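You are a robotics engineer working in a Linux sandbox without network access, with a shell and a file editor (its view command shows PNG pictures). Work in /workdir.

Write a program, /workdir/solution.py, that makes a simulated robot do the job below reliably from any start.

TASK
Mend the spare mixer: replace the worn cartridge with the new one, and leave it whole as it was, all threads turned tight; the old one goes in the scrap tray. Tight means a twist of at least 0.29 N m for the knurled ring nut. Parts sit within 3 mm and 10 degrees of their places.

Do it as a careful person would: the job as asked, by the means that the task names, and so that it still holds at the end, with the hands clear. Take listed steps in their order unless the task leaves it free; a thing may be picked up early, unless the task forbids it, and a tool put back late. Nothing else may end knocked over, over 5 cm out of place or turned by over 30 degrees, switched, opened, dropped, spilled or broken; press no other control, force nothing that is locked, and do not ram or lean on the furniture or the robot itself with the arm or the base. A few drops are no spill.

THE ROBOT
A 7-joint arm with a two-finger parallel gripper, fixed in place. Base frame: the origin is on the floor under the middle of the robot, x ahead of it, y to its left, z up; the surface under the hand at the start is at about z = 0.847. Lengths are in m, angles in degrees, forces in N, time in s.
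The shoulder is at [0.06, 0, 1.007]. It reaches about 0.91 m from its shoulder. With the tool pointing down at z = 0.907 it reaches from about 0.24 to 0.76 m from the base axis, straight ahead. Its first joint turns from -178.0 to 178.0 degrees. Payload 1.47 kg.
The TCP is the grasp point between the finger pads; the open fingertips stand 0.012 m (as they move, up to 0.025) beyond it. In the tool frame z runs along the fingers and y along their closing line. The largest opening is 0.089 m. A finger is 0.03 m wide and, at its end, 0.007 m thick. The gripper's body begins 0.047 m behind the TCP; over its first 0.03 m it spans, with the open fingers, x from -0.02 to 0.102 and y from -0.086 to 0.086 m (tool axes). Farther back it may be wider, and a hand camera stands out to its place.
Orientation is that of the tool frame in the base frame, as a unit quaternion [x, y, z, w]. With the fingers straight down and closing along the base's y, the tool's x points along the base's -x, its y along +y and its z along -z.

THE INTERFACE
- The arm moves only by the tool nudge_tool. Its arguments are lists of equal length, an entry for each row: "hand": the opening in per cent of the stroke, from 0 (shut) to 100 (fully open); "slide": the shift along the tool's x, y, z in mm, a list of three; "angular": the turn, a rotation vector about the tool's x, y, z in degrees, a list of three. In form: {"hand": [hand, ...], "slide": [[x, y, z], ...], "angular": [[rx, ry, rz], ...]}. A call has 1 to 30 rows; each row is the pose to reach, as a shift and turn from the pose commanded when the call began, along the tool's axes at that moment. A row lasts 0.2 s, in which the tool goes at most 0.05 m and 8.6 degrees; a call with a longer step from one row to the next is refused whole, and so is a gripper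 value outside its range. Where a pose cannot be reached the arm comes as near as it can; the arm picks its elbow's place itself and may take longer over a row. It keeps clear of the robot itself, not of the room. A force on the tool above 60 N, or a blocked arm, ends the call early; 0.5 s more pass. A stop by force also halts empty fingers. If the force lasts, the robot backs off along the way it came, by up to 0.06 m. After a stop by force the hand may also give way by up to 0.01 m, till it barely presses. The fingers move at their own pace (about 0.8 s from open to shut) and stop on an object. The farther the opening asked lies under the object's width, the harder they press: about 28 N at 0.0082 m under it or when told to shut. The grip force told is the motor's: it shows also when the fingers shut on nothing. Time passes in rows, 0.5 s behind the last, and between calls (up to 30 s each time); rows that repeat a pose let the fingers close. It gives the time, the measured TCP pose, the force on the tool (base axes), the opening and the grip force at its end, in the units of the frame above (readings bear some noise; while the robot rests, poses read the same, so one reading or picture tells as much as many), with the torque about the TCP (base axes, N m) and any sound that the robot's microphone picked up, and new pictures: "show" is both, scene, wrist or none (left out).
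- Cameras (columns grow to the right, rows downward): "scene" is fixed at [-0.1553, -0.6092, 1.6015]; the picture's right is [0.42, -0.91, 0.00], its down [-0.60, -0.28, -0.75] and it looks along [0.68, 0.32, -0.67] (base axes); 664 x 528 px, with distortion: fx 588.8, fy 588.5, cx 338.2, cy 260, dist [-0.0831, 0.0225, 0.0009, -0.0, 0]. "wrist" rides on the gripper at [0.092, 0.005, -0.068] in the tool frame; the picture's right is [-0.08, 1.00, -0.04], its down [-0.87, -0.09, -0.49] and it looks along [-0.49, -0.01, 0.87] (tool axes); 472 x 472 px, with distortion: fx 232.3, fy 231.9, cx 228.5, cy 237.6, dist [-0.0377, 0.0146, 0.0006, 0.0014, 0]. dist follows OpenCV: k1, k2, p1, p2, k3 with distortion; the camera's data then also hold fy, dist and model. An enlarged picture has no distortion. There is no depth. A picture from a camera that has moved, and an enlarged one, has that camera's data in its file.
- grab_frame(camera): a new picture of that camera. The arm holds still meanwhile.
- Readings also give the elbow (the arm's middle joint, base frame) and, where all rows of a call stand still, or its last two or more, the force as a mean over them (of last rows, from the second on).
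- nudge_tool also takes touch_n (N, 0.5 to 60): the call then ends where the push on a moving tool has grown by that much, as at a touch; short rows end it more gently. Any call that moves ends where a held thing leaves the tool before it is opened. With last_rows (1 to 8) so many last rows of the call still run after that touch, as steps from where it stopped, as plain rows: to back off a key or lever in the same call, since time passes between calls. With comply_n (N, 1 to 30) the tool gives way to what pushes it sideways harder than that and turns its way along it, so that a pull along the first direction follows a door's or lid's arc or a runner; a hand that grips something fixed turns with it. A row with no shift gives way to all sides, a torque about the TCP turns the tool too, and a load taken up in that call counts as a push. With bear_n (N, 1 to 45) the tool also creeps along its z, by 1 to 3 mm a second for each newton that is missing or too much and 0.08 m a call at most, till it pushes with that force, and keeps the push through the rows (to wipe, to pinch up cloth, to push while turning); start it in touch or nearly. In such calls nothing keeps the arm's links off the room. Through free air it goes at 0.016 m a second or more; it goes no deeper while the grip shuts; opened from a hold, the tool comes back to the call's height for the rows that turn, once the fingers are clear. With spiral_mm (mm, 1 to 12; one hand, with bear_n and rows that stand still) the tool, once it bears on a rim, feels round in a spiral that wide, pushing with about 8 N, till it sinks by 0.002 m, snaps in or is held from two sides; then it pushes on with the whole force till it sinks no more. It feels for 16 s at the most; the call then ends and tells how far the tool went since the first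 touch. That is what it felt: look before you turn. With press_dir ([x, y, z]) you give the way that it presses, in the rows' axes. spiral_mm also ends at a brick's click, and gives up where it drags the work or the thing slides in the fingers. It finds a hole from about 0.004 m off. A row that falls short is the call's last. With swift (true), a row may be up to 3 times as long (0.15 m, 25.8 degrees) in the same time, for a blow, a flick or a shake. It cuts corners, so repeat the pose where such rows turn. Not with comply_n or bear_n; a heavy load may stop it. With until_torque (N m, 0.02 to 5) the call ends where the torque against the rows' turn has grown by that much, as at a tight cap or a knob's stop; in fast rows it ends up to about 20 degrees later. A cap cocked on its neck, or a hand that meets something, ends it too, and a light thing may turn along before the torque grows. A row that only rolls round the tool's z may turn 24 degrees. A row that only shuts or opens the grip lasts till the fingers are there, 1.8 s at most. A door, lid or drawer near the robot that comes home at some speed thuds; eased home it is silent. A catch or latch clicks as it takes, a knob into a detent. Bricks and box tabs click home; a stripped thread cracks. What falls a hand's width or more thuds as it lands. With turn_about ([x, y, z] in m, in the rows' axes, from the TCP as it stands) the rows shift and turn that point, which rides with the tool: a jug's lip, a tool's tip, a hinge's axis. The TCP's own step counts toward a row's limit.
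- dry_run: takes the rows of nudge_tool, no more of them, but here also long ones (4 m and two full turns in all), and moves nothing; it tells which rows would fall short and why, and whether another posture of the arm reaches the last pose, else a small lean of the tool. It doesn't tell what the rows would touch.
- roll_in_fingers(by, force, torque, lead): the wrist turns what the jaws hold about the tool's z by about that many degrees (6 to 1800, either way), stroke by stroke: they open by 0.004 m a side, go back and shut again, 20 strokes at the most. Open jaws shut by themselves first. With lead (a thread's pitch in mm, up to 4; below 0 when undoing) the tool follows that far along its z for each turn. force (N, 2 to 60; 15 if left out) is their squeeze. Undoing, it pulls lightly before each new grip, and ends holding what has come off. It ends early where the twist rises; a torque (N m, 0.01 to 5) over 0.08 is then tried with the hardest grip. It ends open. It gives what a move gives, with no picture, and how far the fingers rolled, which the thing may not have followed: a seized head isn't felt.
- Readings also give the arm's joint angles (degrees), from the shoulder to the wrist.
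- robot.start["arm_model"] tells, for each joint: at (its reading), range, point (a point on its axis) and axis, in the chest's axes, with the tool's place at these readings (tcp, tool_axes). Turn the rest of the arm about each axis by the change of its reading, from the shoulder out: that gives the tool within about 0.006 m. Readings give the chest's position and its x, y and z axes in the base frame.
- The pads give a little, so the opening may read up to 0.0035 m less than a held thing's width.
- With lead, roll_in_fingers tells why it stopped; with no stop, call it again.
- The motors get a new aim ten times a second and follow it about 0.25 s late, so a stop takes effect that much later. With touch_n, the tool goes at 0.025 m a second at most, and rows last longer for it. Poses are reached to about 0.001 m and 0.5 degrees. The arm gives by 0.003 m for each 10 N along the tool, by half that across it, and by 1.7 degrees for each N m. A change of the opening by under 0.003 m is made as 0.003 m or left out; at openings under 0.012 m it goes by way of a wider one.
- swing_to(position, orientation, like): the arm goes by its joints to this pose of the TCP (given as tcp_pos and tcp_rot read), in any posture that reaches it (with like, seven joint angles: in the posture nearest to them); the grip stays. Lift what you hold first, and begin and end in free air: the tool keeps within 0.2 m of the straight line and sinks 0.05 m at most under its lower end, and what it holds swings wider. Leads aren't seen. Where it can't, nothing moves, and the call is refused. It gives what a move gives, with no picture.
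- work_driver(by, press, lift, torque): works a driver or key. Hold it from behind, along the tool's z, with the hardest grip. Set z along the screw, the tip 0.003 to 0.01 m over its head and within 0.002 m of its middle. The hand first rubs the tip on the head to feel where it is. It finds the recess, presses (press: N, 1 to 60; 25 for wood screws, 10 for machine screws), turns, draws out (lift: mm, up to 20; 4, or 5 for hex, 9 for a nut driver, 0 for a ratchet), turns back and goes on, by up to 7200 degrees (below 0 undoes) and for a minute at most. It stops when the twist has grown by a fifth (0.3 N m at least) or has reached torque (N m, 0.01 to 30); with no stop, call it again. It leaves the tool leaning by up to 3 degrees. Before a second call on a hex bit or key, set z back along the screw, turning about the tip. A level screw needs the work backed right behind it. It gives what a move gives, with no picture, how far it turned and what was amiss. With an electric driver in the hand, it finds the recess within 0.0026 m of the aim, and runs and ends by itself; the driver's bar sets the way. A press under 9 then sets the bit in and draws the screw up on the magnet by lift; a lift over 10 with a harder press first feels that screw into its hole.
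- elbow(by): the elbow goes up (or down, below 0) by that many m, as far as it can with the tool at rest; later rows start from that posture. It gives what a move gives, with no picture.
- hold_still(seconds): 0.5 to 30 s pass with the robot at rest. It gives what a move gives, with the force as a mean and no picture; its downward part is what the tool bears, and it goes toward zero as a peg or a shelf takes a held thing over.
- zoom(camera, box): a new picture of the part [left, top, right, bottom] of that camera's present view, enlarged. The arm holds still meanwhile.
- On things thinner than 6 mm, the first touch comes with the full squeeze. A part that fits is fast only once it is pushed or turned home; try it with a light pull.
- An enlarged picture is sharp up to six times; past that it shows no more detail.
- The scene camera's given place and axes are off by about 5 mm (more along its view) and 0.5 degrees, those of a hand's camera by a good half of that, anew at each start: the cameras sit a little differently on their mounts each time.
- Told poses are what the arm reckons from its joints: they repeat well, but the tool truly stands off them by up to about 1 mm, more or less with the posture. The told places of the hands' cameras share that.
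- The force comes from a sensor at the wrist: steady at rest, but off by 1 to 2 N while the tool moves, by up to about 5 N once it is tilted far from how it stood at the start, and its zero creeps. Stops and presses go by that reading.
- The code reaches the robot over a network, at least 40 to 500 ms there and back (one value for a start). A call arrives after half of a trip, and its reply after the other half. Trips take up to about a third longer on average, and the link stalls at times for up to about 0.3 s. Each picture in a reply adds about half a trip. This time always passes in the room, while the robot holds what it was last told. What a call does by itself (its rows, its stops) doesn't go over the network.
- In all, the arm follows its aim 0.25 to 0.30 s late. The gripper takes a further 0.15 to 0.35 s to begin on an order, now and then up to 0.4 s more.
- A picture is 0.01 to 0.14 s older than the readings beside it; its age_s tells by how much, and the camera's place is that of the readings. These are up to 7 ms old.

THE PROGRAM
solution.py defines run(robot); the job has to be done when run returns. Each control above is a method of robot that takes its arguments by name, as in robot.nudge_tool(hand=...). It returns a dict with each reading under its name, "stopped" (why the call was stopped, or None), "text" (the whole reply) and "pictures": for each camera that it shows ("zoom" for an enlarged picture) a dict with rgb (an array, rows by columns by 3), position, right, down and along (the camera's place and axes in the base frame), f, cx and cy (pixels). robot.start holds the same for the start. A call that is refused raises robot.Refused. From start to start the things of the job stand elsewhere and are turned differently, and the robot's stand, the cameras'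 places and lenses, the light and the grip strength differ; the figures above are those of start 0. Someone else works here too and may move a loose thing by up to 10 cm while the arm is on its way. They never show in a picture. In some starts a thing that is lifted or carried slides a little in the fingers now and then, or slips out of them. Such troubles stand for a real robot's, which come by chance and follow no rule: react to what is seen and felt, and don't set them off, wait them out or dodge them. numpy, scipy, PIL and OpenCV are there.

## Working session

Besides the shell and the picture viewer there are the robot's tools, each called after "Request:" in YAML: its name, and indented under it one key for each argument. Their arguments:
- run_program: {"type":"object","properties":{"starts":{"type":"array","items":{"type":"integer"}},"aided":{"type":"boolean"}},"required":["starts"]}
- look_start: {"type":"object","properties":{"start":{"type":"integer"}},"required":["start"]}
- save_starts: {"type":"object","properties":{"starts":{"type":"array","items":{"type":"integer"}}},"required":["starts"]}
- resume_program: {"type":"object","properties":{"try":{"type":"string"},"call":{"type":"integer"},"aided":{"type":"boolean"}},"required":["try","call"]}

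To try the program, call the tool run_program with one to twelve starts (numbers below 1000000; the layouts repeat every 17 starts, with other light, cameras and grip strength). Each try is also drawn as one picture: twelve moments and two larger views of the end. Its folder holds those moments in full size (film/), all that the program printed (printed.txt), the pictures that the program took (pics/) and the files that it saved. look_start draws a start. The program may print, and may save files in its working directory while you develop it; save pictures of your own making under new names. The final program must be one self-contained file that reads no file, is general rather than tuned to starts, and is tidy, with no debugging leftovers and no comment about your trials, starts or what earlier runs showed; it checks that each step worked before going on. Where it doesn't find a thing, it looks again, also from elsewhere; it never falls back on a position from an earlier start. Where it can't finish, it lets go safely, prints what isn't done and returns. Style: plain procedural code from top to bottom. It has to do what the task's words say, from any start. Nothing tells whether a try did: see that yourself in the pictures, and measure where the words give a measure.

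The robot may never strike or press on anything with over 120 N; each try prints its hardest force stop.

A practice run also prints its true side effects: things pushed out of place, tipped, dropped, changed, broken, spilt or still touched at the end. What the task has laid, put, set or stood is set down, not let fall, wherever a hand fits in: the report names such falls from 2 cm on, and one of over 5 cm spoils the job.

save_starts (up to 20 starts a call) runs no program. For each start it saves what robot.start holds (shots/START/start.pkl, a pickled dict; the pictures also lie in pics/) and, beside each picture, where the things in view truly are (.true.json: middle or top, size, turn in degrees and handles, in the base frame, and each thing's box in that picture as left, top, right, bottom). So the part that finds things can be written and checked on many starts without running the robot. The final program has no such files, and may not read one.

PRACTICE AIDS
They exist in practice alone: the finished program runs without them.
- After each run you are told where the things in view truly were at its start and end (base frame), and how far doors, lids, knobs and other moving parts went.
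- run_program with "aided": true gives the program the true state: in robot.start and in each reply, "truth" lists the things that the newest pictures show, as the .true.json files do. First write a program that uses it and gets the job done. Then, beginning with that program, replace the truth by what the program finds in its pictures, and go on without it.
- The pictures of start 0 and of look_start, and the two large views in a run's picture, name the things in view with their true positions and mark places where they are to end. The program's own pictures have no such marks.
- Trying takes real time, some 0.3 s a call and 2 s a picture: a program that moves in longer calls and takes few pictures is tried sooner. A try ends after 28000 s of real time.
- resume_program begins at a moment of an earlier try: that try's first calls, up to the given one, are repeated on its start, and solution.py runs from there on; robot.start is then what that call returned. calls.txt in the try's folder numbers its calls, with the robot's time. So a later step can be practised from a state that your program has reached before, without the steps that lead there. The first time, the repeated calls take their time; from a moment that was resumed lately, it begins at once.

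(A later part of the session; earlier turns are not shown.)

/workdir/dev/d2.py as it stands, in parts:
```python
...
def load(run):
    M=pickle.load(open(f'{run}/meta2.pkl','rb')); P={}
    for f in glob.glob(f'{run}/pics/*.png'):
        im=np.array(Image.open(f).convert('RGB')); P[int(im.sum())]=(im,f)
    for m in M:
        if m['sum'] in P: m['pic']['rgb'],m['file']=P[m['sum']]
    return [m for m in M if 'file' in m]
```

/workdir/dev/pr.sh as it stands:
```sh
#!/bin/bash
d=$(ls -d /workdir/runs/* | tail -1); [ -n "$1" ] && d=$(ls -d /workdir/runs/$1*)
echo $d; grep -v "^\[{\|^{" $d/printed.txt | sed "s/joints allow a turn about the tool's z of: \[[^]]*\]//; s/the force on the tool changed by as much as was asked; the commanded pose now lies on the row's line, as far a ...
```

```bash
cd /workdir && bash dev/pr.sh 015_start34 200 | grep -v "^ *$" | head -230
```

```text
/workdir/runs/015_start34
swing([0.3341, -19.6769, 1.2857, 0.0, 0.0]) = True t5 p[ 374.8 -112.4 1285.4] w-0 l-0 F[0.2 0.2 0.1] g88.8 j-1 
>persist(find_mixer)
  swing([0.3, -16.7484, 1.2351, -140.0, 0.0]) = True t11 p[ 347.4  -86.7 1235. ] w-140 l-0 F[-0.3  0.  -0.1] g88.8 j9 
  swing([0.3553, -76.7484, 1.2351, 45.0, 0.0]) = True t25 p[ 141.8 -345.5 1234.9] w45 l0 F[ 0.   0.1 -0.4] g88.8 j3 
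  swing([0.3, -60.7484, 1.2351, 140.0, 0.0]) = True t29 p[ 206.6 -262.4 1234.7] w140 l-0 F[-0.1  0.3  0. ] g88.8 j-8 
 survey() = None t29 p[ 206.6 -262.4 1234.7] w140 l-0 F[-0.1  0.3  0. ] g88.8 j-8 
 fit_mixer(list, [0.4991, -0.3063, 0.8151]) = <p[ 491.4 -304.5  845.9] yaw135.8 tilt0.0 sc0.90> t29 p[ 206.6 -262.4 1234.7] w140 l-0 F[-0.1  0.3  0. ] g88.8 j-8 
 fit_mixer(list, [0.5591, -0.6213, 0.9651]) = <p[ 548.5 -658.5  917.8] yaw43.7 tilt0.0 sc0.20> t29 p[ 206.6 -262.4 1234.7] w140 l-0 F[-0.1  0.3  0. ] g88.8 j-8 
 fit_mixer(list, [0.6041, -0.5113, 0.9051]) = <p[ 613.  -520.4  871.5] yaw-25.9 tilt0.0 sc0.38> t29 p[ 206.6 -262.4 1234.7] w140 l-0 F[-0.1  0.3  0. ] g88.8 j-8 
 fit_mixer(list, [0.4091, -0.3163, 0.9651]) = <p[ 447.9 -315.8  910.2] yaw-133.0 tilt0.0 sc0.49> t29 p[ 206.6 -262.4 1234.7] w140 l-0 F[-0.1  0.3  0. ] g88.8 j-8 
 adopt(<p[ 491.4 -304.5  845.9] yaw135.8 tilt0.0 sc0.90>, [-0.0015, -0.0031, 0.008, 0.0053, -0.0005, -0.0008]) = None t29 p[ 206.6 -262.4 1234.7] w140 l-0 F[-0.1  0.3  0. ] g88.8 j-8 s[99.6 99.7]
 adopt(<p[ 491.1 -304.1  846.5] yaw136.0 tilt0.0 sc0.90>, [0.0004, -0.0005, 0.0008, -0.0013, -0.0009, -0.0004]) = None t72 p[ 492.  -306.5 1094.4] w-81 l-0 F[ 0.   0.  -0.8] g88.8 j-13 s[99.6 99.5]
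>persist(gauge_mixer)
 feel_top(lever) = 0.9996 t91 p[ 492.  -303.5 1058. ] w-6 l0 F[ 0.4 -0.3 -0.3] g0.0 j-7 
 adopt(<p[ 491.1 -304.1  848. ] yaw136.0 tilt0.0 sc0.90>, [0.0001, 0.0008, -0.0013, 0.0, 0.0, 0.0]) = None t91 p[ 492.  -303.5 1058. ] w-6 l0 F[ 0.4 -0.3 -0.3] g0.0 j-7 s[99.6 99.5]
>persist(find, new cartridge)
 likely_places(new cartridge) = [[0.2961, -0.3391, 0.848]] t91 p[ 492.  -303.5 1058. ] w-6 l0 F[ 0.4 -0.3 -0.3] g0.0 j-7 
 inspect(new cartridge, [0.2961, -0.3391, 0.848]) = <p[ 295.2 -339.7  848. ] yaw88.1 tilt0.0 sc0.96> t101 p[ 294.6 -341.4  962.6] w19 l-0 F[ 0.2 -0.1 -0.4] g70.4 j-1 
>persist(take_off, lever)
 feel_top(lever) = 0.9995 t120 p[ 491.4 -303.7 1058.9] w-7 l-0 F[-0.1 -0.3 -0.5] g0.0 j-11 
  best_grip(<p[ 491.1 -304.1  971.7] yaw136.0 tilt0.0 sc0.90>) = ([0.5275, -35.1977, 0.9982, -6.2247, 0.0],0.0420,[0.0, 0.0, 1.0]) t120 p[ 491.4 -303.7 1058.9] w-7 l-0 F[-0.1 -0.3 -0.5] g0.0 j-11 
   ! heard: pop t142 p[ 491.5 -304.2 1005.1] w-6 l-0 F[ 0.1 -0.6 -1.9] g42.4 j-11
  drive(1.0055, 50, [0.19, -0.44, -0.32]) = True t143 p[ 491.7 -304.1 1007.3] w-6 l-0 F[ 0.2 -0.4 -2.1] g42.4 j-11 
 grasp(lever) = True t144 p[ 491.6 -304.3 1048.4] w-6 l-0 F[ 0.4 -0.6 -2.3] g42.4 j-10 
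  weigh_up() = True t149 p[ 437.  -132.8  909.6] w-60 l0 F[ 0.2 -0.6 -1.9] g42.4 j-18 <p[ -0.3   0.1 -25.8] yaw165.2 tilt0.3 sc0.77>
  ! stopped in row 7: TOUCH t153 p[ 436.2 -134.   874.3] w-60 l-0 F[ 0.2 -0.4 -2.2] g42.4 j-17
 set_down([0.4361, -0.1341, 0.848], 40.3790) = None t158 p[ 436.  -134.5  957.9] w-60 l-0 F[ 0.1 -0.5 -0.2] g62.0 j-16 
>persist(centre_on_shroud)
 centre_on_shroud() = None t184 p[ 491.1 -303.6  965.5] w-36 l0 F[ 0.  -0.5 -0.3] g62.8 j-17 
>persist(take_off, shroud)
 feel_top(shroud) = 0.9675 t201 p[ 491.4 -303.7 1026.4] w-6 l0 F[ 0.3 -0.7 -0.4] g24.8 j-13 
  best_grip(<p[ 491.5 -303.6  939.5] yaw136.0 tilt0.0 sc0.90>) = ([0.5276, -35.1299, 0.966, -6.1568, 0.0],0.0470,[0.0, 0.0, 1.0]) t201 p[ 491.4 -303.7 1026.4] w-6 l0 F[ 0.3 -0.7 -0.4] g24.8 j-13 
   ! heard: pop t220 p[ 491.7 -303.7  972.7] w-6 l0 F[-0.1 -0.6 -0.5] g47.2 j-12
  drive(0.9750, 50, [0.09, -0.71, -0.13]) = True t221 p[ 492.  -303.1  975.2] w-6 l0 F[-0.2 -0.8 -0.6] g47.2 j-12 
 grasp(shroud) = True t223 p[ 492.1 -303.5 1049. ] w-6 l0 F[-0.1 -0.8 -0.6] g47.2 j-11 
  weigh_up() = True t227 p[511.6 -74.  909.3] w-30 l0 F[ 0.2 -0.8 -0.4] g47.2 j-22 <p[ -0.2   0.  -27.5] yaw165.0 tilt0.3 sc0.94>
  ! stopped in row 7: TOUCH t231 p[511.5 -74.3 875. ] w-30 l0 F[ 0.2 -0.6  0. ] g47.2 j-22
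 set_down([0.5111, -0.0741, 0.848], 20.6744) = None t236 p[511.1 -74.4 957.2] w-30 l0 F[ 0.4 -0.7 -0.2] g67.2 j-21 
>persist(take_off, nut)
 feel_top(nut) = 0.9637 t253 p[ 492.  -302.8 1019.5] w-6 l-0 F[ 0.1 -0.5 -0.6] g24.8 j-5 
  free_arc() = (-120,120) t253 p[ 492.  -302.8 1019.5] w-6 l-0 F[ 0.1 -0.5 -0.6] g24.8 j-5 
 unscrew() = None t330 p[ 491.8 -303.6 1046.5] w-120 l-0 F[ 0.7 -1.2 -0.3] g54.8 j-15 
  best_grip(<p[ 491.5 -303.6  946. ] yaw136.0 tilt0.0 sc0.90>) = ([0.5276, -35.1299, 0.9725, -6.1568, 0.0],0.0403,[0.0, 0.0, 1.0]) t330 p[ 491.8 -303.6 1046.5] w-120 l-0 F[ 0.7 -1.2 -0.3] g54.8 j-15 
  drive(0.9793, 50, [0.62, -1.07, 0.01]) = True t351 p[ 491.7 -303.8  982. ] w-6 l0 F[ 0.4 -1.  -0.5] g40.4 j-5 
 grasp(nut) = True t353 p[ 491.7 -303.3 1048.1] w-6 l0 F[ 0.6 -1.2 -0.5] g40.4 j-5 
  ! heard: thud | stopped in row 14: the held thing left the tool; the commanded pose is now t t357 p[ 582.4  -61.5 1048.8] w-1 l0 F[ 0.5 -0.9 -0.1] g21.6 j-15
Trouble: the nut slipped out of the fingers.
  swing([0.3553, -0.7484, 1.2351, -45.0, 0.0]) = True t371 p[ 415.3   -4.5 1235. ] w-45 l0 F[ 0.7 -0.9  0.2] g34.0 j-0 
  swing([0.5553, -52.7484, 1.2351, 0.0, 20.0]) = True t378 p[ 395.8 -441.9 1235.8] w-0 l20 F[ 0.3 -2.2  0.2] g34.0 j9 
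  swing([0.3553, -76.7484, 1.2351, 45.0, 0.0]) = True t383 p[ 141.2 -345.6 1234.9] w45 l-0 F[ 0.4 -1.4  0.3] g34.0 j2 
  swing([0.3, -60.7484, 1.2351, 140.0, 0.0]) = True t387 p[ 206.5 -262.  1235.4] w140 l0 F[ 0.9 -1.3  0.3] g34.0 j-9 
 survey() = None t387 p[ 206.5 -262.  1235.4] w140 l0 F[ 0.9 -1.3  0.3] g34.0 j-9 
 likely_places(nut) = [[0.6661, 0.1859, 0.848],[0.0011, -0.2991, 0.848],[0.8761, 0.1659, 0.848],[0.1361, -0.7841, 0.848]] t387 p[ 206.5 -262.  1235.4] w140 l0 F[ 0.9 -1.3  0.3] g34.0 j-9 
 inspect(nut, [0.6661, 0.1859, 0.848]) = <p[668.2 186.7 848.3] yaw0.5 tilt0.0 sc0.96> t408 p[ 664.2  106.8 1109.9] w100 l-0 F[ 0.6 -1.2  0.7] g70.0 j-15 
  best_grip(<p[668.2 186.7 848.3] yaw0.5 tilt0.0 sc0.96>) = ([0.6363, 17.0675, 0.8748, 1.5692, 0.0],0.0403,[0.0, 0.0, 1.0]) t408 p[ 664.2  106.8 1109.9] w100 l-0 F[ 0.6 -1.2  0.7] g70.0 j-15 
 grasp(nut) = True t441 p[668.6 186.4 959.3] w2 l0 F[ 0.8 -1.5 -0.6] g40.8 j-34 
  weigh_up() = True t473 p[586.1 -14.3 909.7] w-0 l-0 F[ 0.7 -1.5 -0.5] g40.4 j-54 <p[  0.6   0.  -29.9] yaw-15.0 tilt0.1 sc0.86>
  ! stopped in row 6: TOUCH t477 p[585.8 -13.9 878.1] w-0 l0 F[ 0.7 -1.8  0. ] g40.4 j-52
 set_down([0.5861, -0.0141, 0.848], -1.5326) = None t482 p[585.8 -13.6 956.7] w0 l-0 F[ 0.5 -1.5  0. ] g60.8 j-55 
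>persist(scrap, worn cartridge)
 feel_top(worn cartridge) = 0.9915 t497 p[ 491.4 -303.6 1051.1] w-6 l0 F[ 0.4 -1.6 -0.2] g0.0 j-47 
  best_grip(<p[ 491.5 -303.6  928.9] yaw136.0 tilt0.0 sc0.90>) = ([0.5276, -35.1299, 0.9853, -6.1568, 0.0],0.0179,[0.0, 0.0, 1.0]) t497 p[ 491.4 -303.6 1051.1] w-6 l0 F[ 0.4 -1.6 -0.2] g0.0 j-47 
    pull [-0. -0. -3.] t514 p[ 490.9 -304.   985.9] w-7 l-0 F[ 0.8 -2.  -5.4] g18.0 j-46 [20.  3. -1.] [-80.9  16.1  51.6 100.3 -13.2  70.5   2.7]
    pull [-0. -0. -3.] t515 p[ 490.8 -303.9  989.3] w-7 l-0 F[ 0.1 -1.3 -5.6] g18.0 j-46 [25.  4. -2.] [-80.9  16.   51.6  99.9 -13.1  70.9   2.6]
    pull [-0. -0. -3.] t516 p[ 490.9 -303.8  992. ] w-7 l-0 F[ 0.2 -1.3 -5.8] g18.0 j-46 [18. 10. -4.] [-80.9  15.8  51.6  99.6 -12.9  71.3   2.5]
    pull [-0. -0. -3.] t518 p[ 490.9 -304.   996.7] w-7 l-0 F[ 0.1 -1.4 -5.8] g18.0 j-46 [24.  4. -2.] [-80.8  15.7  51.6  98.9 -12.7  72.    2.4]
    pull [-0. -0. -3.] t519 p[ 491.  -304.2 1002.1] w-7 l-0 F[ 0.3 -1.6 -2.2] g18.0 j-46 [23.  5. -1.] [-80.8  15.4  51.6  98.3 -12.6  72.7   2.3]
    pull [-0. -0. -3.] t520 p[ 491.  -304.1 1003.4] w-7 l-0 F[ 0.7 -1.6 -4.3] g18.0 j-45 [26.  6. -1.] [-80.7  15.5  51.6  98.  -12.5  73.    2.2]
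    pull [-0. -0. -3.] t521 p[ 491.3 -303.9 1007. ] w-7 l-0 F[ 0.1 -1.2 -3.4] g18.0 j-48 [25. 10. -2.] [-82.7  16.2  54.2  97.4 -13.4  73.8   2.9]
    pull [-0. -0. -3.] t523 p[ 491.1 -304.  1010.9] w-7 l-0 F[ 0.2 -1.4 -1.7] g18.0 j-47 [22. 10. -2.] [-82.6  16.   54.2  96.9 -13.3  74.4   2.8]
    pull [-0. -0. -3.] t524 p[ 491.3 -304.  1013.7] w-7 l-0 F[ 0.4 -1.6 -0.3] g18.0 j-47 [25.  7. -1.] [-82.6  15.9  54.2  96.5 -13.2  74.8   2.7]
    pull [-0. -0. -3.] t525 p[ 491.2 -304.  1015.6] w-7 l-0 F[ 0.4 -1.5 -0.2] g18.0 j-47 [21.  7. -1.] [-82.5  15.9  54.1  96.2 -13.1  75.1   2.6]
  drive(1.0152, 50, [0.11, -1.48, 0.23]) = True t525 p[ 491.2 -304.  1015.6] w-7 l-0 F[ 0.4 -1.5 -0.2] g18.0 j-47 
 grasp(worn cartridge) = True t527 p[ 490.9 -303.7 1077.6] w-7 l-0 F[ 0.3 -1.4 -0.3] g18.0 j-45 
  weigh_up() = True t531 p[ 360.4 -493.9  943.9] w2 l-0 F[ 0.1 -1.6  0. ] g18.0 j-31 <p[  0.5   0.2 -56. ] yaw164.1 tilt0.3 sc0.77>
  ! stopped in row 7: TOUCH t536 p[ 361.1 -492.6  908.6] w1 l0 F[ 0.5 -1.3  0.6] g18.0 j-32
 set_down([0.3613, -0.4931, 0.852], 300) = None t540 p[ 361.3 -492.6  957.1] w1 l0 F[ 0.2 -1.3  0. ] g38.0 j-32 
  swing([0.3, -16.7484, 1.2351, -140.0, 0.0]) = True t553 p[ 347.1  -86.9 1234.8] w-140 l0 F[ 0.6 -1.7  0.2] g38.0 j8 
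  swing([0.3553, -76.7484, 1.2351, 45.0, 0.0]) = True t566 p[ 141.9 -346.  1234.8] w45 l-0 F[ 0.7 -1.7  0.2] g38.0 j5 
  swing([0.3, -60.7484, 1.2351, 140.0, 0.0]) = True t571 p[ 206.8 -261.3 1234.9] w140 l-0 F[ 0.8 -1.4  0.1] g38.0 j-9 
 survey() = None t571 p[ 206.8 -261.3 1234.9] w140 l-0 F[ 0.8 -1.4  0.1] g38.0 j-9 
>persist(refit, new cartridge)
 inspect(new cartridge, [0.2952, -0.3397, 0.8795]) = <p[ 295.6 -339.9  848.1] yaw88.5 tilt0.0 sc0.94> t586 p[ 304.7 -361.1  995.7] w4 l-0 F[ 0.5 -1.6  0.5] g70.0 j16 
  best_grip(<p[ 295.6 -339.9  848.1] yaw88.5 tilt0.0 sc0.94>) = ([0.4135, -55.2738, 0.9045, 21.182, 0.0],0.0179,[0.0, 0.0, 1.0]) t586 p[ 304.7 -361.1  995.7] w4 l-0 F[ 0.5 -1.6  0.5] g70.0 j16 
 grasp(new cartridge) = True t608 p[ 295.6 -340.   988.5] w21 l0 F[ 0.3 -1.4 -0.3] g18.0 j15 
  weigh_up() = True t612 p[ 491.8 -304.2 1034.6] w-6 l-0 F[ 0.3 -1.4 -0.1] g18.0 j6 <p[ -0.5  -0.3 -56.5] yaw165.1 tilt0.6 sc0.79>
  ! stopped in row 14: TOUCH t621 p[ 492.2 -304.1  984.9] w-6 l-1 F[ 0.7 -1.7  0.8] g18.0 j6
 put_on() = None t622 p[ 492.2 -304.1  984.9] w-6 l-1 F[ 0.4 -1.6  0.3] g38.0 j6 
   !  t646 p[ 491.6 -303.9 1016. ] w-6 l2 F[-4.9  2.8 36.1] g0.0 j7
   !  t647 p[ 491.4 -303.8 1015.9] w-6 l2 F[-5.5  2.5 39.6] g0.0 j7
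   !  t649 p[ 490.9 -303.6 1015.7] w-6 l2 F[-6.2  2.2 43.1] g0.0 j7
   !  t650 p[ 490.6 -303.6 1015.6] w-6 l2 F[-6.4  3.2 47.2] g0.0 j7
   !  t651 p[ 490.2 -303.4 1015.7] w-6 l3 F[-5.2  2.3 48.5] g0.0 j7
  bear_down([0.44, -1.54, 0.24]) = None t652 p[ 492.4 -304.1 1016. ] w-6 l-0 F[-0.  -1.3  2. ] g0.0 j7 
 feel_top(new cartridge) = 0.9919 t659 p[ 490.9 -303.3 1050.1] w-6 l-0 F[ 0.3 -1.2 -0.3] g0.0 j7 
The new cartridge is home, +0.4 mm off the former height.
>persist(screw_on, nut)
 inspect(nut, [0.5865, -0.0139, 0.8587]) = <p[586. -14. 848.] yaw-0.1 tilt0.0 sc0.99> t667 p[588.9 -17.  960.9] w-2 l0 F[ 0.1 -1.5  0.3] g69.6 j-7 
  best_grip(<p[586. -14. 848.] yaw-0.1 tilt0.0 sc0.99>) = ([0.5262, -1.5292, 0.8745, -1.457, 0.0],0.0403,[0.0, 0.0, 1.0]) t667 p[588.9 -17.  960.9] w-2 l0 F[ 0.1 -1.5  0.3] g69.6 j-7 
 grasp(nut) = True t687 p[586.4 -13.9 959.7] w-1 l0 F[ 0.1 -1.2 -0.3] g40.4 j-7 
  ! heard: thud | stopped in row 16: the held thing left the tool; the commanded pose is now t t691 p[ 517.7 -262.5 1039.1] w-6 l0 F[-0.1 -1.6  0.2] g0.0 j6
Trouble: the nut slipped out of the fingers.
 survey() = None t716 p[ 206.  -260.8 1235.1] w140 l0 F[-0.1 -1.3  0.4] g12.0 j-6 
 feel_top(nut) = 0.9570 t739 p[ 491.5 -303.  1020.5] w-6 l0 F[-0.1 -1.5  0.1] g24.8 j-13 
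Trouble: the nut is not where it was looked for.
  swing([0.3553, -0.7484, 1.2351, -45.0, 0.0]) = True t753 p[ 415.4   -5.  1234.9] w-45 l0 F[ 0.1 -1.   0.1] g24.8 j0 
  swing([0.5553, -52.7484, 1.2351, 0.0, 20.0]) = True t760 p[ 396.2 -442.2 1235.6] w0 l20 F[-0.3 -1.7  0.3] g24.8 j9 
  swing([0.3553, -76.7484, 1.2351, 45.0, 0.0]) = True t764 p[ 141.6 -346.1 1235.1] w45 l-0 F[-0.5 -1.1  0.2] g24.8 j3 
  swing([0.3, -60.7484, 1.2351, 140.0, 0.0]) = True t769 p[ 206.4 -261.8 1235.4] w140 l-0 F[ 0.  -1.2  0.8] g24.8 j-9 
 survey() = None t769 p[ 206.4 -261.8 1235.4] w140 l-0 F[ 0.  -1.2  0.8] g24.8 j-9 
 likely_places(nut) = [[0.6161, -0.1441, 0.848],[-0.0589, -0.3341, 0.848],[0.6961, -0.1291, 0.848],[0.6561, -0.2041, 0.848]] t769 p[ 206.4 -261.8 1235.4] w140 l-0 F[ 0.  -1.2  0.8] g24.8 j-9 
 inspect(nut, [0.6161, -0.1441, 0.848]) = <p[ 623.6 -143.6  868.9] yaw179.9 tilt179.8 sc0.91> t783 p[ 651.6 -110.5 1039.1] w-56 l0 F[-0.6 -1.   0.3] g69.6 j-21 
  best_grip(<p[ 623.6 -143.6  868.9] yaw179.9 tilt179.8 sc0.91>) = ([0.5848, -13.2053, 0.8807, -73.0743, -28.0],0.0410,[-0.5, 0.866, 0.0028]) t783 p[ 651.6 -110.5 1039.1] w-56 l0 F[-0.6 -1.   0.3] g69
  ! stopped in row 10: TOUCH t790 p[ 630.7 -133.8  994.4] w-73 l-28 F[-1.  -1.1  0.9] g60.8 j-5
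Trouble: the hand met something on its way.
  swing([0.3, -8.7484, 1.2351, -140.0, 0.0]) = True t799 p[ 356.4  -45.9 1235.4] w-140 l-0 F[-0.4 -1.6  0.4] g60.8 j7 
 survey() = None t814 p[ 241.  -239.2 1235.4] w140 l0 F[-0.4 -1.3  0.3] g60.8 j-6 
 inspect(nut, [0.6236, -0.1436, 0.8583]) = <p[ 624.  -143.7  869.1] yaw-179.8 tilt179.6 sc0.95> t827 p[ 598.  -185.1 1037.3] w101 l0 F[-0.7 -1.3  0.6] g69.6 j-15 
  best_grip(<p[ 624.  -143.7  869.1] yaw-179.8 tilt179.6 sc0.95>) = ([0.5819, -14.2895, 0.8767, 15.508, 0.0],0.0410,[0.0066, 0.0028, -1.0]) t827 p[ 598.  -185.1 1037.3] w101 l0 F[-0.7 -1.3  0.6] g69.6
  ! stopped in row 17: TOUCH t837 p[ 623.8 -143.8  922.1] w15 l0 F[-0.1 -0.6  1.3] g60.8 j-24
Trouble: the hand met something on its way.
  swing([0.3553, -8.7484, 1.2351, -45.0, 0.0]) = True t852 p[ 411.5  -54.6 1234.6] w-45 l0 F[-0.5 -1.4  0.4] g60.8 j0 
  swing([0.5553, -60.7484, 1.2351, 0.0, 20.0]) = True t860 p[ 331.6 -484.2 1235.5] w-0 l20 F[-0.8 -2.2 -0.1] g60.8 j2 
 survey() = None t866 p[ 168.4 -279.9 1234.7] w140 l-0 F[-0.5 -1.8  0.3] g60.8 j-10 
 inspect(nut, [0.6239, -0.1436, 0.8586]) = <p[ 623.6 -144.2  869.3] yaw179.8 tilt179.9 sc0.87> t882 p[ 649.2 -103.2 1038.4] w-70 l0 F[-0.4 -1.8  0.6] g69.6 j-23 
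  best_grip(<p[ 623.6 -144.2  869.3] yaw179.8 tilt179.9 sc0.87>) = ([0.5901, -13.5679, 0.8811, -43.3347, -28.0],0.0410,[-0.866, 0.5, 0.0014]) t882 p[ 649.2 -103.2 1038.4] w-70 l0 F[-0.4 -1.8  0.6] g69
  ! stopped in row 10: TOUCH t890 p[ 635.7 -135.7  994.4] w-46 l-26 F[-1.1 -0.9  1.4] g60.8 j1
Trouble: the hand met something on its way.
  swing([0.3, -12.7484, 1.2351, -140.0, 0.0]) = True t909 p[ 352.6  -66.1 1234.9] w-140 l-0 F[-0.6 -2.   0.6] g60.8 j7 
 survey() = None t924 p[ 224.9 -251.4 1236.2] w140 l0 F[-0.1 -2.2  0.5] g60.8 j-6 
 inspect(nut, [0.6236, -0.1441, 0.8587]) = <p[ 623.6 -143.4  869. ] yaw179.9 tilt179.9 sc0.92> t938 p[ 609.4 -190.4 1047.6] w86 l0 F[-0.2 -1.8  0.8] g69.6 j-13 
  best_grip(<p[ 623.6 -143.4  869. ] yaw179.9 tilt179.9 sc0.92>) = ([0.5698, -13.9454, 0.8808, 16.1536, 30.0],0.0410,[0.001, -0.0015, -1.0]) t938 p[ 609.4 -190.4 1047.6] w86 l0 F[-0.2 -1.8  0.8] g69.6
 grasp(nut) = False t962 p[ 613.  -136.4  965.7] w16 l30 F[-1.  -3.  -0.5] g40.8 j-21 
  weigh_up() = True t966 p[657.2  28.1 916.6] w71 l30 F[-1.6 -2.7 -0.2] g40.8 j-14 <p[  5.7   0.  -18.2] yaw-146.5 tilt150.4 sc0.86>
  ! stopped in row 7: TOUCH t971 p[656.2  29.  881. ] w71 l30 F[-1.  -2.6  0.5] g40.8 j-14
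 set_down([0.6611, 0.0159, 0.848], -68.4825) = None t976 p[647.9  49.4 960.3] w73 l30 F[-1.2 -2.   0.2] g61.2 j-15 
 inspect(nut, [0.6612, 0.0158, 0.8575]) = <p[660.4  16.9 869.2] yaw179.8 tilt179.6 sc0.94> t983 p[662.9  13.2 960.3] w31 l-0 F[-0.3 -1.8  0.4] g70.0 j-26 
  best_grip(<p[660.4  16.9 869.2] yaw179.8 tilt179.6 sc0.94>) = ([0.5953, 2.6011, 0.881, -117.2282, -28.0],0.0410,[0.5, 0.866, 0.0046]) t983 p[662.9  13.2 960.3] w31 l-0 F[-0.3 -1.8  0.4] g70.0 j-26 
 grasp(nut) = False t1009 p[654.5  26.9 966.5] w-117 l-28 F[-0.9 -2.3 -0.5] g40.4 j-34 
  weigh_up() = True t1019 p[ 143.4 -522.2  916.6] w-73 l62 F[-0.6 -3.1 -0.7] g40.4 j-51 <p[ -4.7   0.  -16.9] yaw63.3 tilt150.7 sc0.86>
  ! stopped in row 7: TOUCH t1024 p[ 143.1 -520.9  880.2] w-72 l61 F[-0.6 -3.1  0.3] g40.4 j-49
 set_down([0.1661, -0.5241, 0.848], -8.5560) = None t1029 p[ 103.7 -514.8  958.3] w-76 l61 F[-0.8 -2.8  0. ] g60.8 j-48 
 inspect(nut, [0.1659, -0.5244, 0.8679]) = <p[ 175.2 -529.9  869.2] yaw161.0 tilt90.0 sc0.94> t1041 p[ 163.4 -525.4  960.4] w41 l-0 F[-0.2 -1.9  0.8] g69.6 j-54 
  best_grip(<p[ 175.2 -529.9  869.2] yaw161.0 tilt90.0 sc0.94>) = ([0.5331, -80.4884, 0.8839, 108.2294, -28.0],0.0410,[0.0007, 0.0, 1.0]) t1041 p[ 163.4 -525.4  960.4] w41 l-0 F[-0.2 -1.9  0.8] g69.6 
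 grasp(nut) = False t1063 p[ 148.  -525.2  968.3] w108 l-28 F[-0.3 -2.7 -0.1] g41.2 j-67 
  ! stopped in row 18: the held thing left the tool; the commanded pose is now the measured on t1068 p[ 150.1 -524.3  968.7] w13 l20 F[-0.6 -2.1  0.2] g20.0 j-72
Trouble: the nut slipped out of the fingers.
  swing([0.3, -20.7484, 1.2351, -140.0, 0.0]) = True t1086 p[ 340.4 -106.6 1234.7] w-140 l-0 F[ 0.  -1.8  0.7] g32.0 j7 
  swing([0.3553, -80.7484, 1.2351, 45.0, 0.0]) = True t1099 p[ 116.9 -350.8 1234.9] w45 l0 F[ 0.2 -2.   0.7] g32.0 j-3 
  swing([0.3, -64.7484, 1.2351, 140.0, 0.0]) = True t1104 p[ 187.9 -271.4 1235.1] w140 l-0 F[ 0.2 -1.7  0.4] g32.0 j-6 
 survey() = None t1104 p[ 187.9 -271.4 1235.1] w140 l-0 F[ 0.2 -1.7  0.4] g32.0 j-6 
 likely_places(nut) = [[0.1811, -0.4091, 0.848],[0.6561, -0.2041, 0.848],[0.8361, 0.0859, 0.848],[0.8461, -0.0991, 0.848]] t1104 p[ 187.9 -271.4 1235.1] w140 l-0 F[ 0.2 -1.7  0.4] g32.0 j-6 
 inspect(nut, [0.1811, -0.4091, 0.848]) = <p[ 178.2 -410.   848.1] yaw-0.1 tilt0.0 sc0.97> t1118 p[ 200.4 -422.8  995.9] w-42 l0 F[-0.5 -1.7  0.6] g70.0 j36 
  best_grip(<p[ 178.2 -410.   848.1] yaw-0.1 tilt0.0 sc0.97>) = ([0.4267, -73.9134, 0.8746, -13.8421, 0.0],0.0403,[0.0, 0.0, 1.0]) t1118 p[ 200.4 -422.8  995.9] w-42 l0 F[-0.5 -1.7  0.6] g70.0 j36 
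  ! stopped in row 4: the held thing left the tool; the commanded pose is now the measured one t1139 p[ 177.8 -410.2  904.5] w-14 l1 F[-0.2 -2.   0.5] g0.0 j35
Trouble: the nut slipped out of the fingers.
  swing([0.3553, -76.7484, 1.2351, 45.0, 0.0]) = True t1165 p[ 141.4 -345.7 1235.7] w45 l0 F[-0.3 -1.7  0.6] g12.0 j2 
  swing([0.3, -60.7484, 1.2351, 140.0, 0.0]) = True t1169 p[ 206.5 -261.2 1235.4] w140 l0 F[ 0.  -2.   0.5] g12.0 j-9 
 survey() = None t1169 p[ 206.5 -261.2 1235.4] w140 l0 F[ 0.  -2.   0.5] g12.0 j-9 
 likely_places(nut) = [[0.1811, -0.4091, 0.848],[0.6561, -0.2041, 0.848],[0.6961, -0.1291, 0.848],[0.5011, -0.4141, 0.848]] t1169 p[ 206.5 -261.2 1235.4] w140 l0 F[ 0.  -2.   0.5] g12.0 j-9 
 inspect(nut, [0.1811, -0.4091, 0.848]) = <p[ 176.6 -407.6  847.9] yaw-0.4 tilt0.0 sc0.96> t1182 p[ 185.4 -432.   995. ] w1 l-0 F[-0.5 -1.9  0.8] g70.4 j29 
  best_grip(<p[ 176.6 -407.6  847.9] yaw-0.4 tilt0.0 sc0.96>) = ([0.4239, -74.0352, 0.8744, -58.6422, 0.0],0.0403,[0.0, 0.0, 1.0]) t1182 p[ 185.4 -432.   995. ] w1 l-0 F[-0.5 -1.9  0.8] g70.4 j29 
 grasp(nut) = True t1201 p[ 176.2 -406.8  959.6] w-59 l0 F[ 0.3 -1.8  0. ] g40.4 j34 
  weigh_up() = True t1207 p[ 491.5 -303.9 1036.7] w-51 l-1 F[-0.2 -1.7  0. ] g40.4 j14 <p[  1.   -0.  -26.1] yaw15.0 tilt0.5 sc0.91>
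  ! stopped in row 20: TOUCH t1216 p[ 491.  -303.8  972.2] w-51 l-0 F[-0.4 -2.   1. ] g40.4 j14
 put_on() = None t1217 p[ 491.  -303.8  972.2] w-51 l-0 F[-0.2 -1.7  0.8] g60.8 j14 
  free_arc() = (-120,120) t1217 p[ 491.  -303.8  972.2] w-51 l-0 F[-0.2 -1.7  0.8] g60.8 j14 
  ! stopped in row 5: the torque grew by the amount asked; the commanded pose is now the measu t1310 p[ 491.8 -303.3  966.9] w-93 l0 F[-1.9  0.   3.2] g41.2 j9
 tighten() = 0.4000 t1329 p[ 491.5 -303.6  966. ] w2 l0 F[-0.2 -1.7  0.7] g61.2 j16 
 feel_top(nut) = 0.9623 t1344 p[ 491.2 -303.2 1020. ] w-6 l-0 F[-0.2 -1.8  0.5] g25.2 j15 
The nut is tightened to 0.4 N m, -1.4 mm off the former height.
>persist(refit, shroud)
 inspect(shroud, [0.5114, -0.0743, 0.8617]) = <p[511.3 -74.4 848.2] yaw-0.3 tilt0.0 sc0.93> t1351 p[513.9 -76.5 962.5] w-10 l0 F[-0.3 -1.7  1.2] g69.6 j5 
  best_grip(<p[511.3 -74.4 848.2] yaw-0.3 tilt0.0 sc0.93>) = ([0.4574, -9.3604, 0.8747, -24.073, 0.0],0.0470,[0.0, 0.0, 1.0]) t1351 p[513.9 -76.5 962.5] w-10 l0 F[-0.3 -1.7  1.2] g69.6 j5 
 grasp(shroud) = True t1369 p[511.  -74.5 959. ] w-24 l-0 F[-0.5 -2.   0.5] g47.6 j5 
  weigh_up() = True t1374 p[ 491.5 -303.3 1038.1] w-21 l0 F[-0.3 -1.6  0.4] g47.6 j16 <p[  0.2   0.  -26.2] yaw-15.0 tilt0.2 sc0.95>
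  ! stopped in row 22: TOUCH t1384 p[ 491.8 -303.4  966.6] w-21 l-0 F[-0.3 -1.4  0.9] g47.6 j16
 put_on() = None t1386 p[ 491.8 -303.5  966.6] w-21 l-0 F[-0.3 -1.5  0.9] g67.6 j16 
   ! heard: snap t1403 p[ 491.4 -303.6  991.6] w-6 l0 F[-3.1 -0.3 12.1] g24.8 j17
  bear_down([-0.51, -1.62, 0.47]) = None t1404 p[ 491.8 -303.3  992.9] w-6 l0 F[-0.3 -1.8  0.6] g24.4 j17 
 feel_top(shroud) = 0.9673 t1408 p[ 491.5 -303.9 1027.2] w-6 l-0 F[-0.2 -1.5  0.5] g24.4 j17 
The shroud is home, -0.2 mm off the former height.
>persist(refit, lever)
 inspect(lever, [0.436, -0.1342, 0.8627]) = <p[ 436.1 -134.1  847.9] yaw-154.2 tilt0.0 sc0.98> t1416 p[ 438.1 -137.8  961.6] w-5 l-0 F[-0.4 -1.4  1.1] g70.0 j12 
  best_grip(<p[ 436.1 -134.1  847.9] yaw-154.2 tilt0.0 sc0.98>) = ([0.3993, -19.6292, 0.8744, -60.3943, 0.0],0.0420,[0.0, 0.0, 1.0]) t1416 p[ 438.1 -137.8  961.6] w-5 l-0 F[-0.4 -1.4  1.1] g70.0 j12 
 grasp(lever) = True t1440 p[ 436.7 -134.3  958.8] w-60 l0 F[-0.3 -1.5 -1.7] g42.4 j18 
  weigh_up() = True t1445 p[ 490.7 -304.4 1038. ] w-6 l0 F[-0.3 -1.5 -1.6] g42.4 j22 <p[ -0.6  -0.  -26.3] yaw164.9 tilt0.3 sc0.81>
  ! stopped in row 11: TOUCH t1453 p[ 492.2 -303.9  999.7] w-6 l0 F[-0.2 -1.2 -1.5] g42.4 j22
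 put_on() = None t1454 p[ 492.2 -304.   999.8] w-6 l0 F[-0.5 -1.2 -0. ] g62.0 j22 
   ! heard: snap t1470 p[ 491.  -303.7 1024.1] w-6 l0 F[-2.4 -0.6 12.4] g0.0 j22
  bear_down([-0.46, -1.53, 0.47]) = None t1471 p[ 491.3 -303.6 1024.9] w-6 l0 F[-0.3 -1.6  0.6] g0.0 j22 
 feel_top(lever) = 0.9995 t1478 p[ 491.5 -303.7 1059.5] w-6 l0 F[-0.6 -1.5  0. ] g0.0 j22 
The lever is home, +0.0 mm off the former height.
>persist(withdraw)
The mixer is mended.
cpu 69.331014199
```

```bash
cd /workdir && bash dev/pr.sh 015_start24 200 | grep -n "pull\|Trouble\|drive" | awk 'NR<=60' | cut -c1-190 | sed 's/pull \[[^]]*\]//' | awk 'NR%2==1 || /drive|Trouble/'; echo; bash dev/pr.sh 015_start41 200 | grep "pull\|Trouble\|drive" | cut -c1-190 | sed 's/pull \[[^]]*\]//' | awk 'NR%2==1 || /drive|Trouble/'
```

```text
22:  drive(0.7969, 50, [0.1, 0.2, -0.29]) = True t139 p[ 624.7 -396.6  801.2] w-4 l0 F[ 0.8 -0.1 -2.2] g36.7 j-7 
33:  drive(0.7711, 50, [0.28, -0.25, -0.26]) = True t217 p[ 624.4 -395.5  775.1] w-5 l-0 F[-1.9  1.5  0.9] g40.7 j-6 
44:  drive(0.7742, 50, [0.32, -0.2, -0.53]) = True t345 p[ 623.3 -395.4  776.7] w-4 l0 F[ 0.2 -0.1 -1. ] g35.3 j-5 
53:     t394 p[ 623.3 -395.2  777.8] w-5 l-0 F[ 2.7 -2.4 -8.6] g15.5 j-6 [-5. -5.  1.] [-40.7  57.7   9.8  61.3  -9.1  61.8  -0.9]
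55:     t396 p[ 622.7 -395.   779.6] w-5 l-0 F[  3.3  -2.2 -13.3] g15.5 j-6 [-7. -2. -1.] [-40.6  57.7   9.7  61.   -9.   62.5  -0.9]
57:     t399 p[ 622.5 -394.8  784.8] w-5 l-0 F[  3.1  -2.1 -13.6] g15.5 j-6 [-7. -4.  0.] [-40.6  57.2   9.8  60.9  -8.9  63.   -0.9]
59:     t402 p[ 623.7 -395.4  794.4] w-5 l-0 F[ -0.1   1.  -14.7] g15.5 j-5 [ 0. 11. -3.] [-40.5  56.8   9.8  59.9  -8.8  64.3  -1. ]
61:     t404 p[ 623.7 -395.4  794.4] w-5 l-0 F[  4.2  -1.9 -20.5] g15.5 j-6 [-12.  -8.   0.] [-40.6  56.7   9.8  60.1  -8.8  64.2  -1. ]
63:     t407 p[ 623.6 -395.4  794.6] w-5 l-1 F[  5.7  -3.6 -21.5] g15.5 j-5 [-14.  -7.  -3.] [-40.5  57.1   9.8  59.4  -8.7  64.9  -1.1]
65:     t409 p[ 622.9 -394.9  795.1] w-5 l-1 F[  4.7  -3.2 -21.3] g15.5 j-5 [-12.  -7.  -1.] [-40.4  57.5   9.7  58.5  -8.6  66.   -1.1]
67:     t412 p[ 622.3 -394.6  795.6] w-5 l-2 F[  3.2  -2.4 -20.4] g15.5 j-5 [-9. -2. -2.] [-40.3  58.    9.7  57.4  -8.5  67.1  -1.2]
70:     t415 p[ 622.3 -394.7  795.9] w-5 l-2 F[ 0.9 -0.2 -8.1] g15.5 j-5 [-2.  4. -6.] [-40.1  58.2   9.4  56.8  -8.3  67.5  -1.3]
72:     t417 p[ 622.3 -394.7  795.9] w-5 l-2 F[  4.9  -3.1 -17. ] g15.5 j-5 [-11. -10.  -1.] [-40.1  58.1   9.4  57.   -8.2  67.5  -1.3]
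74:     t420 p[ 621.3 -394.1  796.4] w-5 l-3 F[  3.3  -2.3 -20.4] g15.5 j-5 [-7. -1.  1.] [-40.   58.6   9.3  55.9  -8.2  68.7  -1.4]
76:     t422 p[ 620.8 -393.8  796.9] w-5 l-3 F[  4.1  -3.8 -20.8] g15.5 j-5 [-12.  -8.  -1.] [-39.9  58.7   9.3  55.5  -8.2  69.2  -1.4]
78:     t425 p[ 620.5 -393.3  797.2] w-5 l-3 F[  4.1  -3.6 -20.9] g15.5 j-5 [-14.  -7.  -1.] [-39.8  59.2   9.3  54.6  -8.1  70.2  -1.5]
80:     t428 p[ 620.3 -393.3  797.8] w-5 l-4 F[  3.3  -3.2 -20.3] g15.5 j-4 [-1.  8. -1.] [-39.5  60.1   9.   52.7  -7.9  71.6  -1.7]
83:     t430 p[ 620.3 -393.3  797.8] w-5 l-4 F[  2.9  -2.3 -11.5] g15.5 j-4 [-10.  -6.  -1.] [-39.5  60.    8.9  52.9  -7.8  71.6  -1.7]
85:     t433 p[ 619.9 -393.1  798. ] w-5 l-4 F[  4.6  -3.2 -18.5] g15.5 j-4 [-12.  -8.  -3.] [-39.4  60.3   8.9  52.2  -7.8  72.3  -1.7]
87:     t435 p[ 618.9 -392.5  798.6] w-5 l-5 F[  3.4  -2.4 -19.8] g15.5 j-4 [-10.   2.   0.] [-39.3  60.9   8.9  50.9  -7.7  73.6  -1.8]
89:     t438 p[ 618.8 -392.5  798.7] w-5 l-5 F[  4.7  -3.4 -20.5] g15.5 j-4 [-15.  -7.  -1.] [-39.3  61.1   8.9  50.5  -7.7  74.   -1.9]
91:     t440 p[ 618.6 -392.4  799. ] w-5 l-6 F[  3.4  -2.8 -19.7] g15.5 j-4 [-15.  -4.  -1.] [-39.1  62.1   8.8  48.5  -7.6  75.5  -2. ]
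94:     t443 p[ 619.1 -392.7  799.4] w-5 l-6 F[ 3.4 -1.8 -7.9] g15.5 j-4 [-11.   2.  -1.] [-39.   62.3   8.5  48.   -7.4  75.7  -2.1]
95:  drive(0.8078, 50, [0.36, -0.17, -0.45]) = False t443 p[ 619.1 -392.7  799.4] w-5 l-6 F[ 3.4 -1.8 -7.9] g15.5 j-4 
96:Trouble: the worn cartridge does not come off.
103:     t509 p[ 623.4 -395.1  796.8] w-4 l1 F[ 4.7 -3.2 -8.9] g15.5 j-4 [-12. -11.   2.] [-39.   55.2   7.   62.5  -6.7  62.2  -1.3]
105:     t512 p[ 623.5 -395.2  796.8] w-4 l0 F[  5.7  -3.4 -15.6] g15.5 j-4 [-15. -19.  -1.] [-39.   55.4   7.   62.   -6.6  62.7  -1.3]
107:     t514 p[ 625.9 -396.7  815.6] w-4 l1 F[ 1.1 -0.5 -4.5] g15.5 j-4 [ 0.  4. -1.] [-38.9  54.9   7.   59.8  -6.5  65.2  -1.4]
109:     t517 p[ 625.6 -396.7  821.3] w-4 l0 F[ 0.2 -0.1 -0.7] g15.5 j-4 [-3.  8.  0.] [-38.8  54.5   7.   59.6  -6.4  65.8  -1.5]
111:     t520 p[ 625.6 -396.6  826.9] w-4 l0 F[ 0.2 -0.1 -0.6] g15.5 j-4 [-1.  4.  0.] [-38.8  54.1   7.   59.3  -6.4  66.5  -1.5]
112:  drive(0.8268, 50, [0.42, -0.18, -0.35]) = True t520 p[ 625.6 -396.6  826.9] w-4 l0 F[ 0.2 -0.1 -0.6] g15.5 j-4 
126:  drive(0.7800, 45, [0.36, 0.16, -0.59]) = True t626 p[ 624.1 -395.3  779.6] w11 l0 F[-1.2  1.1 14.3] g15.5 j-9 

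  drive(0.7962, 50, [-0.02, 0.03, -0.38]) = True t128 p[ 623.2 -396.3  797.4] w-5 l-0 F[-0.5  0.8 -1. ] g36.7 j-12 
  drive(0.7711, 50, [0.03, -0.12, -0.11]) = True t197 p[ 622.7 -395.6  772.9] w-4 l0 F[ 0.1 -0.1 -0.5] g40.9 j-11 
  drive(0.7743, 50, [0.26, 0.03, -0.29]) = True t324 p[ 623.1 -395.6  775.8] w-4 l-0 F[ 0.1  0.2 -0.9] g35.3 j-11 
     t372 p[ 622.8 -395.6  777.7] w-4 l-0 F[ 4.5 -3.  -9. ] g15.7 j-9 [-15.  -9.   3.] [-44.2  58.3  16.2  61.4 -15.5  62.3   2.5]
     t374 p[ 622.2 -395.3  777.9] w-4 l-0 F[  4.8  -4.2 -15.6] g15.7 j-9 [-17. -10.   0.] [-44.1  58.4  16.   60.9 -15.4  63.    2.5]
     t377 p[ 622.1 -395.   780.3] w-4 l-1 F[  5.6  -3.7 -19.5] g15.7 j-9 [-18. -14.  -1.] [-44.   58.5  16.1  60.3 -15.3  63.8   2.3]
     t379 p[ 623.3 -395.9  795.9] w-4 l-1 F[ -0.7   0.7 -14.8] g15.7 j-9 [ 8.  4. -2.] [-43.9  57.8  16.2  58.9 -15.   65.9   2.1]
     t382 p[ 623.3 -396.   795.9] w-4 l-1 F[ -1.4   0.7 -18.6] g15.7 j-9 [-3.  5. -1.] [-43.8  57.9  16.1  58.8 -14.9  66.    2.1]
     t384 p[ 623.3 -395.9  795.9] w-4 l-1 F[  1.7  -3.2 -20.5] g15.7 j-9 [-19.  -8.  -2.] [-43.8  57.8  16.1  58.8 -14.9  66.    2.1]
     t387 p[ 622.3 -395.2  796.6] w-4 l-1 F[  2.3  -3.8 -20.7] g15.7 j-9 [-22. -11.  -1.] [-43.7  58.   16.1  58.3 -14.9  66.7   2. ]
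     t389 p[ 621.9 -394.6  796.9] w-4 l-2 F[  2.4  -4.2 -20.8] g15.7 j-9 [-22. -10.  -1.] [-43.6  58.2  16.1  57.8 -14.8  67.4   1.9]
     t392 p[ 621.7 -394.5  797.2] w-4 l-2 F[-1.1 -0.7 -9.2] g15.7 j-8 [-6.  4. -1.] [-43.3  58.4  15.7  57.3 -14.4  67.8   1.6]
     t394 p[ 621.6 -394.5  797.3] w-4 l-2 F[  3.3  -2.8 -19. ] g15.7 j-8 [-12. -10.  -2.] [-43.4  58.3  15.7  57.5 -14.3  67.8   1.6]
     t397 p[ 620.2 -393.8  797.9] w-4 l-2 F[  3.6  -3.2 -20.6] g15.7 j-8 [-16.  -7.  -1.] [-43.4  58.3  15.7  57.3 -14.2  68.4   1.5]
     t399 p[ 619.9 -393.7  798.1] w-4 l-3 F[  3.6  -3.4 -20.7] g15.7 j-8 [-19.  -9.  -1.] [-43.2  58.8  15.6  56.3 -14.1  69.3   1.3]
     t402 p[ 625.4 -397.   830.4] w-4 l-1 F[  1.6  -1.9 -11.6] g15.7 j-8 [ 3. 16. -1.] [-43.   57.2  15.9  54.  -13.7  71.8   1. ]
  drive(0.8077, 50, [0.05, 0.11, -0.26]) = True t402 p[ 625.4 -397.   830.4] w-4 l-1 F[  1.6  -1.9 -11.6] g15.7 j-8 
  drive(0.7793, 45, [0.14, 0.15, -0.51]) = True t510 p[ 623.  -395.8  779.1] w101 l-0 F[-1.6  1.4 10.7] g15.7 j6 
```

```bash
cd /workdir && python3 -c "
import pickle,numpy as np
s=pickle.load(open('shots/0/start.pkl','rb'))
m=s['arm_model']
print(m)
"; for d in runs/015_*; do echo -n "$d "; grep "pull" $d/printed.txt | sed 's/.*F\[\([^]]*\)\].*/\1/' | awk '{printf "%d ", -$3}'; echo; done
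```

```text
{'at': [75.84, -35.81, -44.66, 92.15, -26.47, 112.68, -153.77], 'range': [[-175.0, 175.0], [-116.0, 118.0], [-175.0, 175.0], [-3.0, 181.0], [-175.0, 175.0], [-95.0, 178.0], [-175.0, 175.0]], 'point': [[0.06, 0.0, 0.0], [0.06, 0.0, 0.0], [0.0181, -0.1662, 0.2376], [0.0613, -0.1459, 0.2595], [0.336, -0.0488, 0.4555], [0.336, -0.0488, 0.4555], [0.4041, -0.0152, 0.3585]], 'axis': [[0.0, 0.0, 1.0], [-0.9696, 0.2446, 0.0], [-0.1431, -0.5673, 0.811], [-0.5502, 0.7267, 0.4112], [0.8274, 0.4084, 0.3854], [-0.4426, 0.8967, 0.0], [-0.0001, -0.0001, -1.0]], 'slides': [False, False, False, False, False, False, False], 'tcp': [0.4041, -0.0152, 0.2087], 'tool_axes': [[-1.0, -0.0007, 0.0001], [-0.0007, 1.0, -0.0001], [-0.0001, -0.0001, -1.0]]}
runs/015_start24 5 8 11 13 13 13 10 14 18 20 20 21 21 21 20 20 21 8 12 17 19 20 20 20 20 20 20 20 7 11 15 18 20 19 20 20 20 19 20 7 4 8 11 15 18 4 0 0 0 0 
runs/015_start31 6 7 7 5 3 9 15 4 0 0 
runs/015_start32 5 9 9 9 3 4 10 2 0 
runs/015_start33 5 10 13 17 18 17 17 0 0 0 0 
runs/015_start34 5 5 5 5 2 4 3 1 0 0 
runs/015_start38 5 5 5 5 2 3 7 7 1 0 
runs/015_start40 6 7 7 7 3 5 7 1 0 0 
runs/015_start41 4 9 12 15 19 19 18 14 15 18 19 20 20 20 20 20 20 9 14 19 20 20 20 20 20 11 
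runs/015_start45 6 13 19 20 20 17 17 21 25 28 4 
runs/015_start46 5 14 19 20 20 21 18 15 20 2 0 
runs/015_start47 3 9 14 17 21 20 20 14 16 21 25 29 1 
runs/015_start58 3 2 2 2 1 5 4 0 0 0 0 
```

```bash
cd /workdir && for d in runs/01[135]_*; do n=${d##*start}; echo "$((n%17)) $(grep -m1 'best_grip' $d/printed.txt | sed 's/.*= (\[\([^]]*\)\].*/\1/' | cut -d, -f1-3)"; done | sort -n | awk 'NF>1 && !s[$1]++'; ls shots | wc -l; python3 - <<'E'
import json,glob,numpy as np
for s in range(17):
    f=glob.glob(f'shots/{s}/**/*scene*.true.json',recursive=True)
    if not f: continue
    t=json.load(open(f[0]))
    t=t if isinstance(t,list) else t.get('things',t)
    for x in t:
        if 'lever' in x['name'] or 'worn' in x['name']:
            c=np.array(x.get('centre') or x.get('top')); print(s,x['name'],round(np.hypot(c[0]-.06,c[1]),3),c[2]); break
E
```

```text
0 0.5275, -35.1977, 0.9982
1 0.5609, -45.4483, 0.9825
2 0.6383, -54.8276, 0.9206
3 0.6661, 69.1134, 0.8741
4 0.5541, -36.6569, 0.9427
5 0.5819, -33.8629, 0.9646
6 0.4992, -11.722, 0.8988
7 0.6875, -34.9868, 0.7886
8 0.5878, -23.9343, 0.7986
9 0.6723, -30.3049, 0.8308
10 0.578, -28.4393, 0.8445
11 0.5666, -23.7042, 0.9687
12 0.5692, -34.8612, 0.9696
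13 0.544, -71.5585, 0.9131
14 0.5595, -43.6594, 0.7727
15 0.6467, -29.6582, 0.8768
16 0.6249, -42.5655, 0.7268
17
0 mixer lever 0.5 0.989
1 mixer lever 0.531 0.973
2 mixer lever 0.607 0.913
3 mixer lever 0.638 0.865
4 mixer lever 0.523 0.935
5 mixer lever 0.552 0.956
6 mixer lever 0.47 0.888
7 mixer lever 0.664 0.777
8 mixer lever 0.562 0.787
9 mixer lever 0.645 0.819
10 mixer lever 0.55 0.835
11 mixer lever 0.538 0.96
12 mixer lever 0.539 0.963
13 mixer lever 0.516 0.902
14 mixer lever 0.532 0.761
15 mixer lever 0.619 0.868
16 mixer lever 0.597 0.714
```

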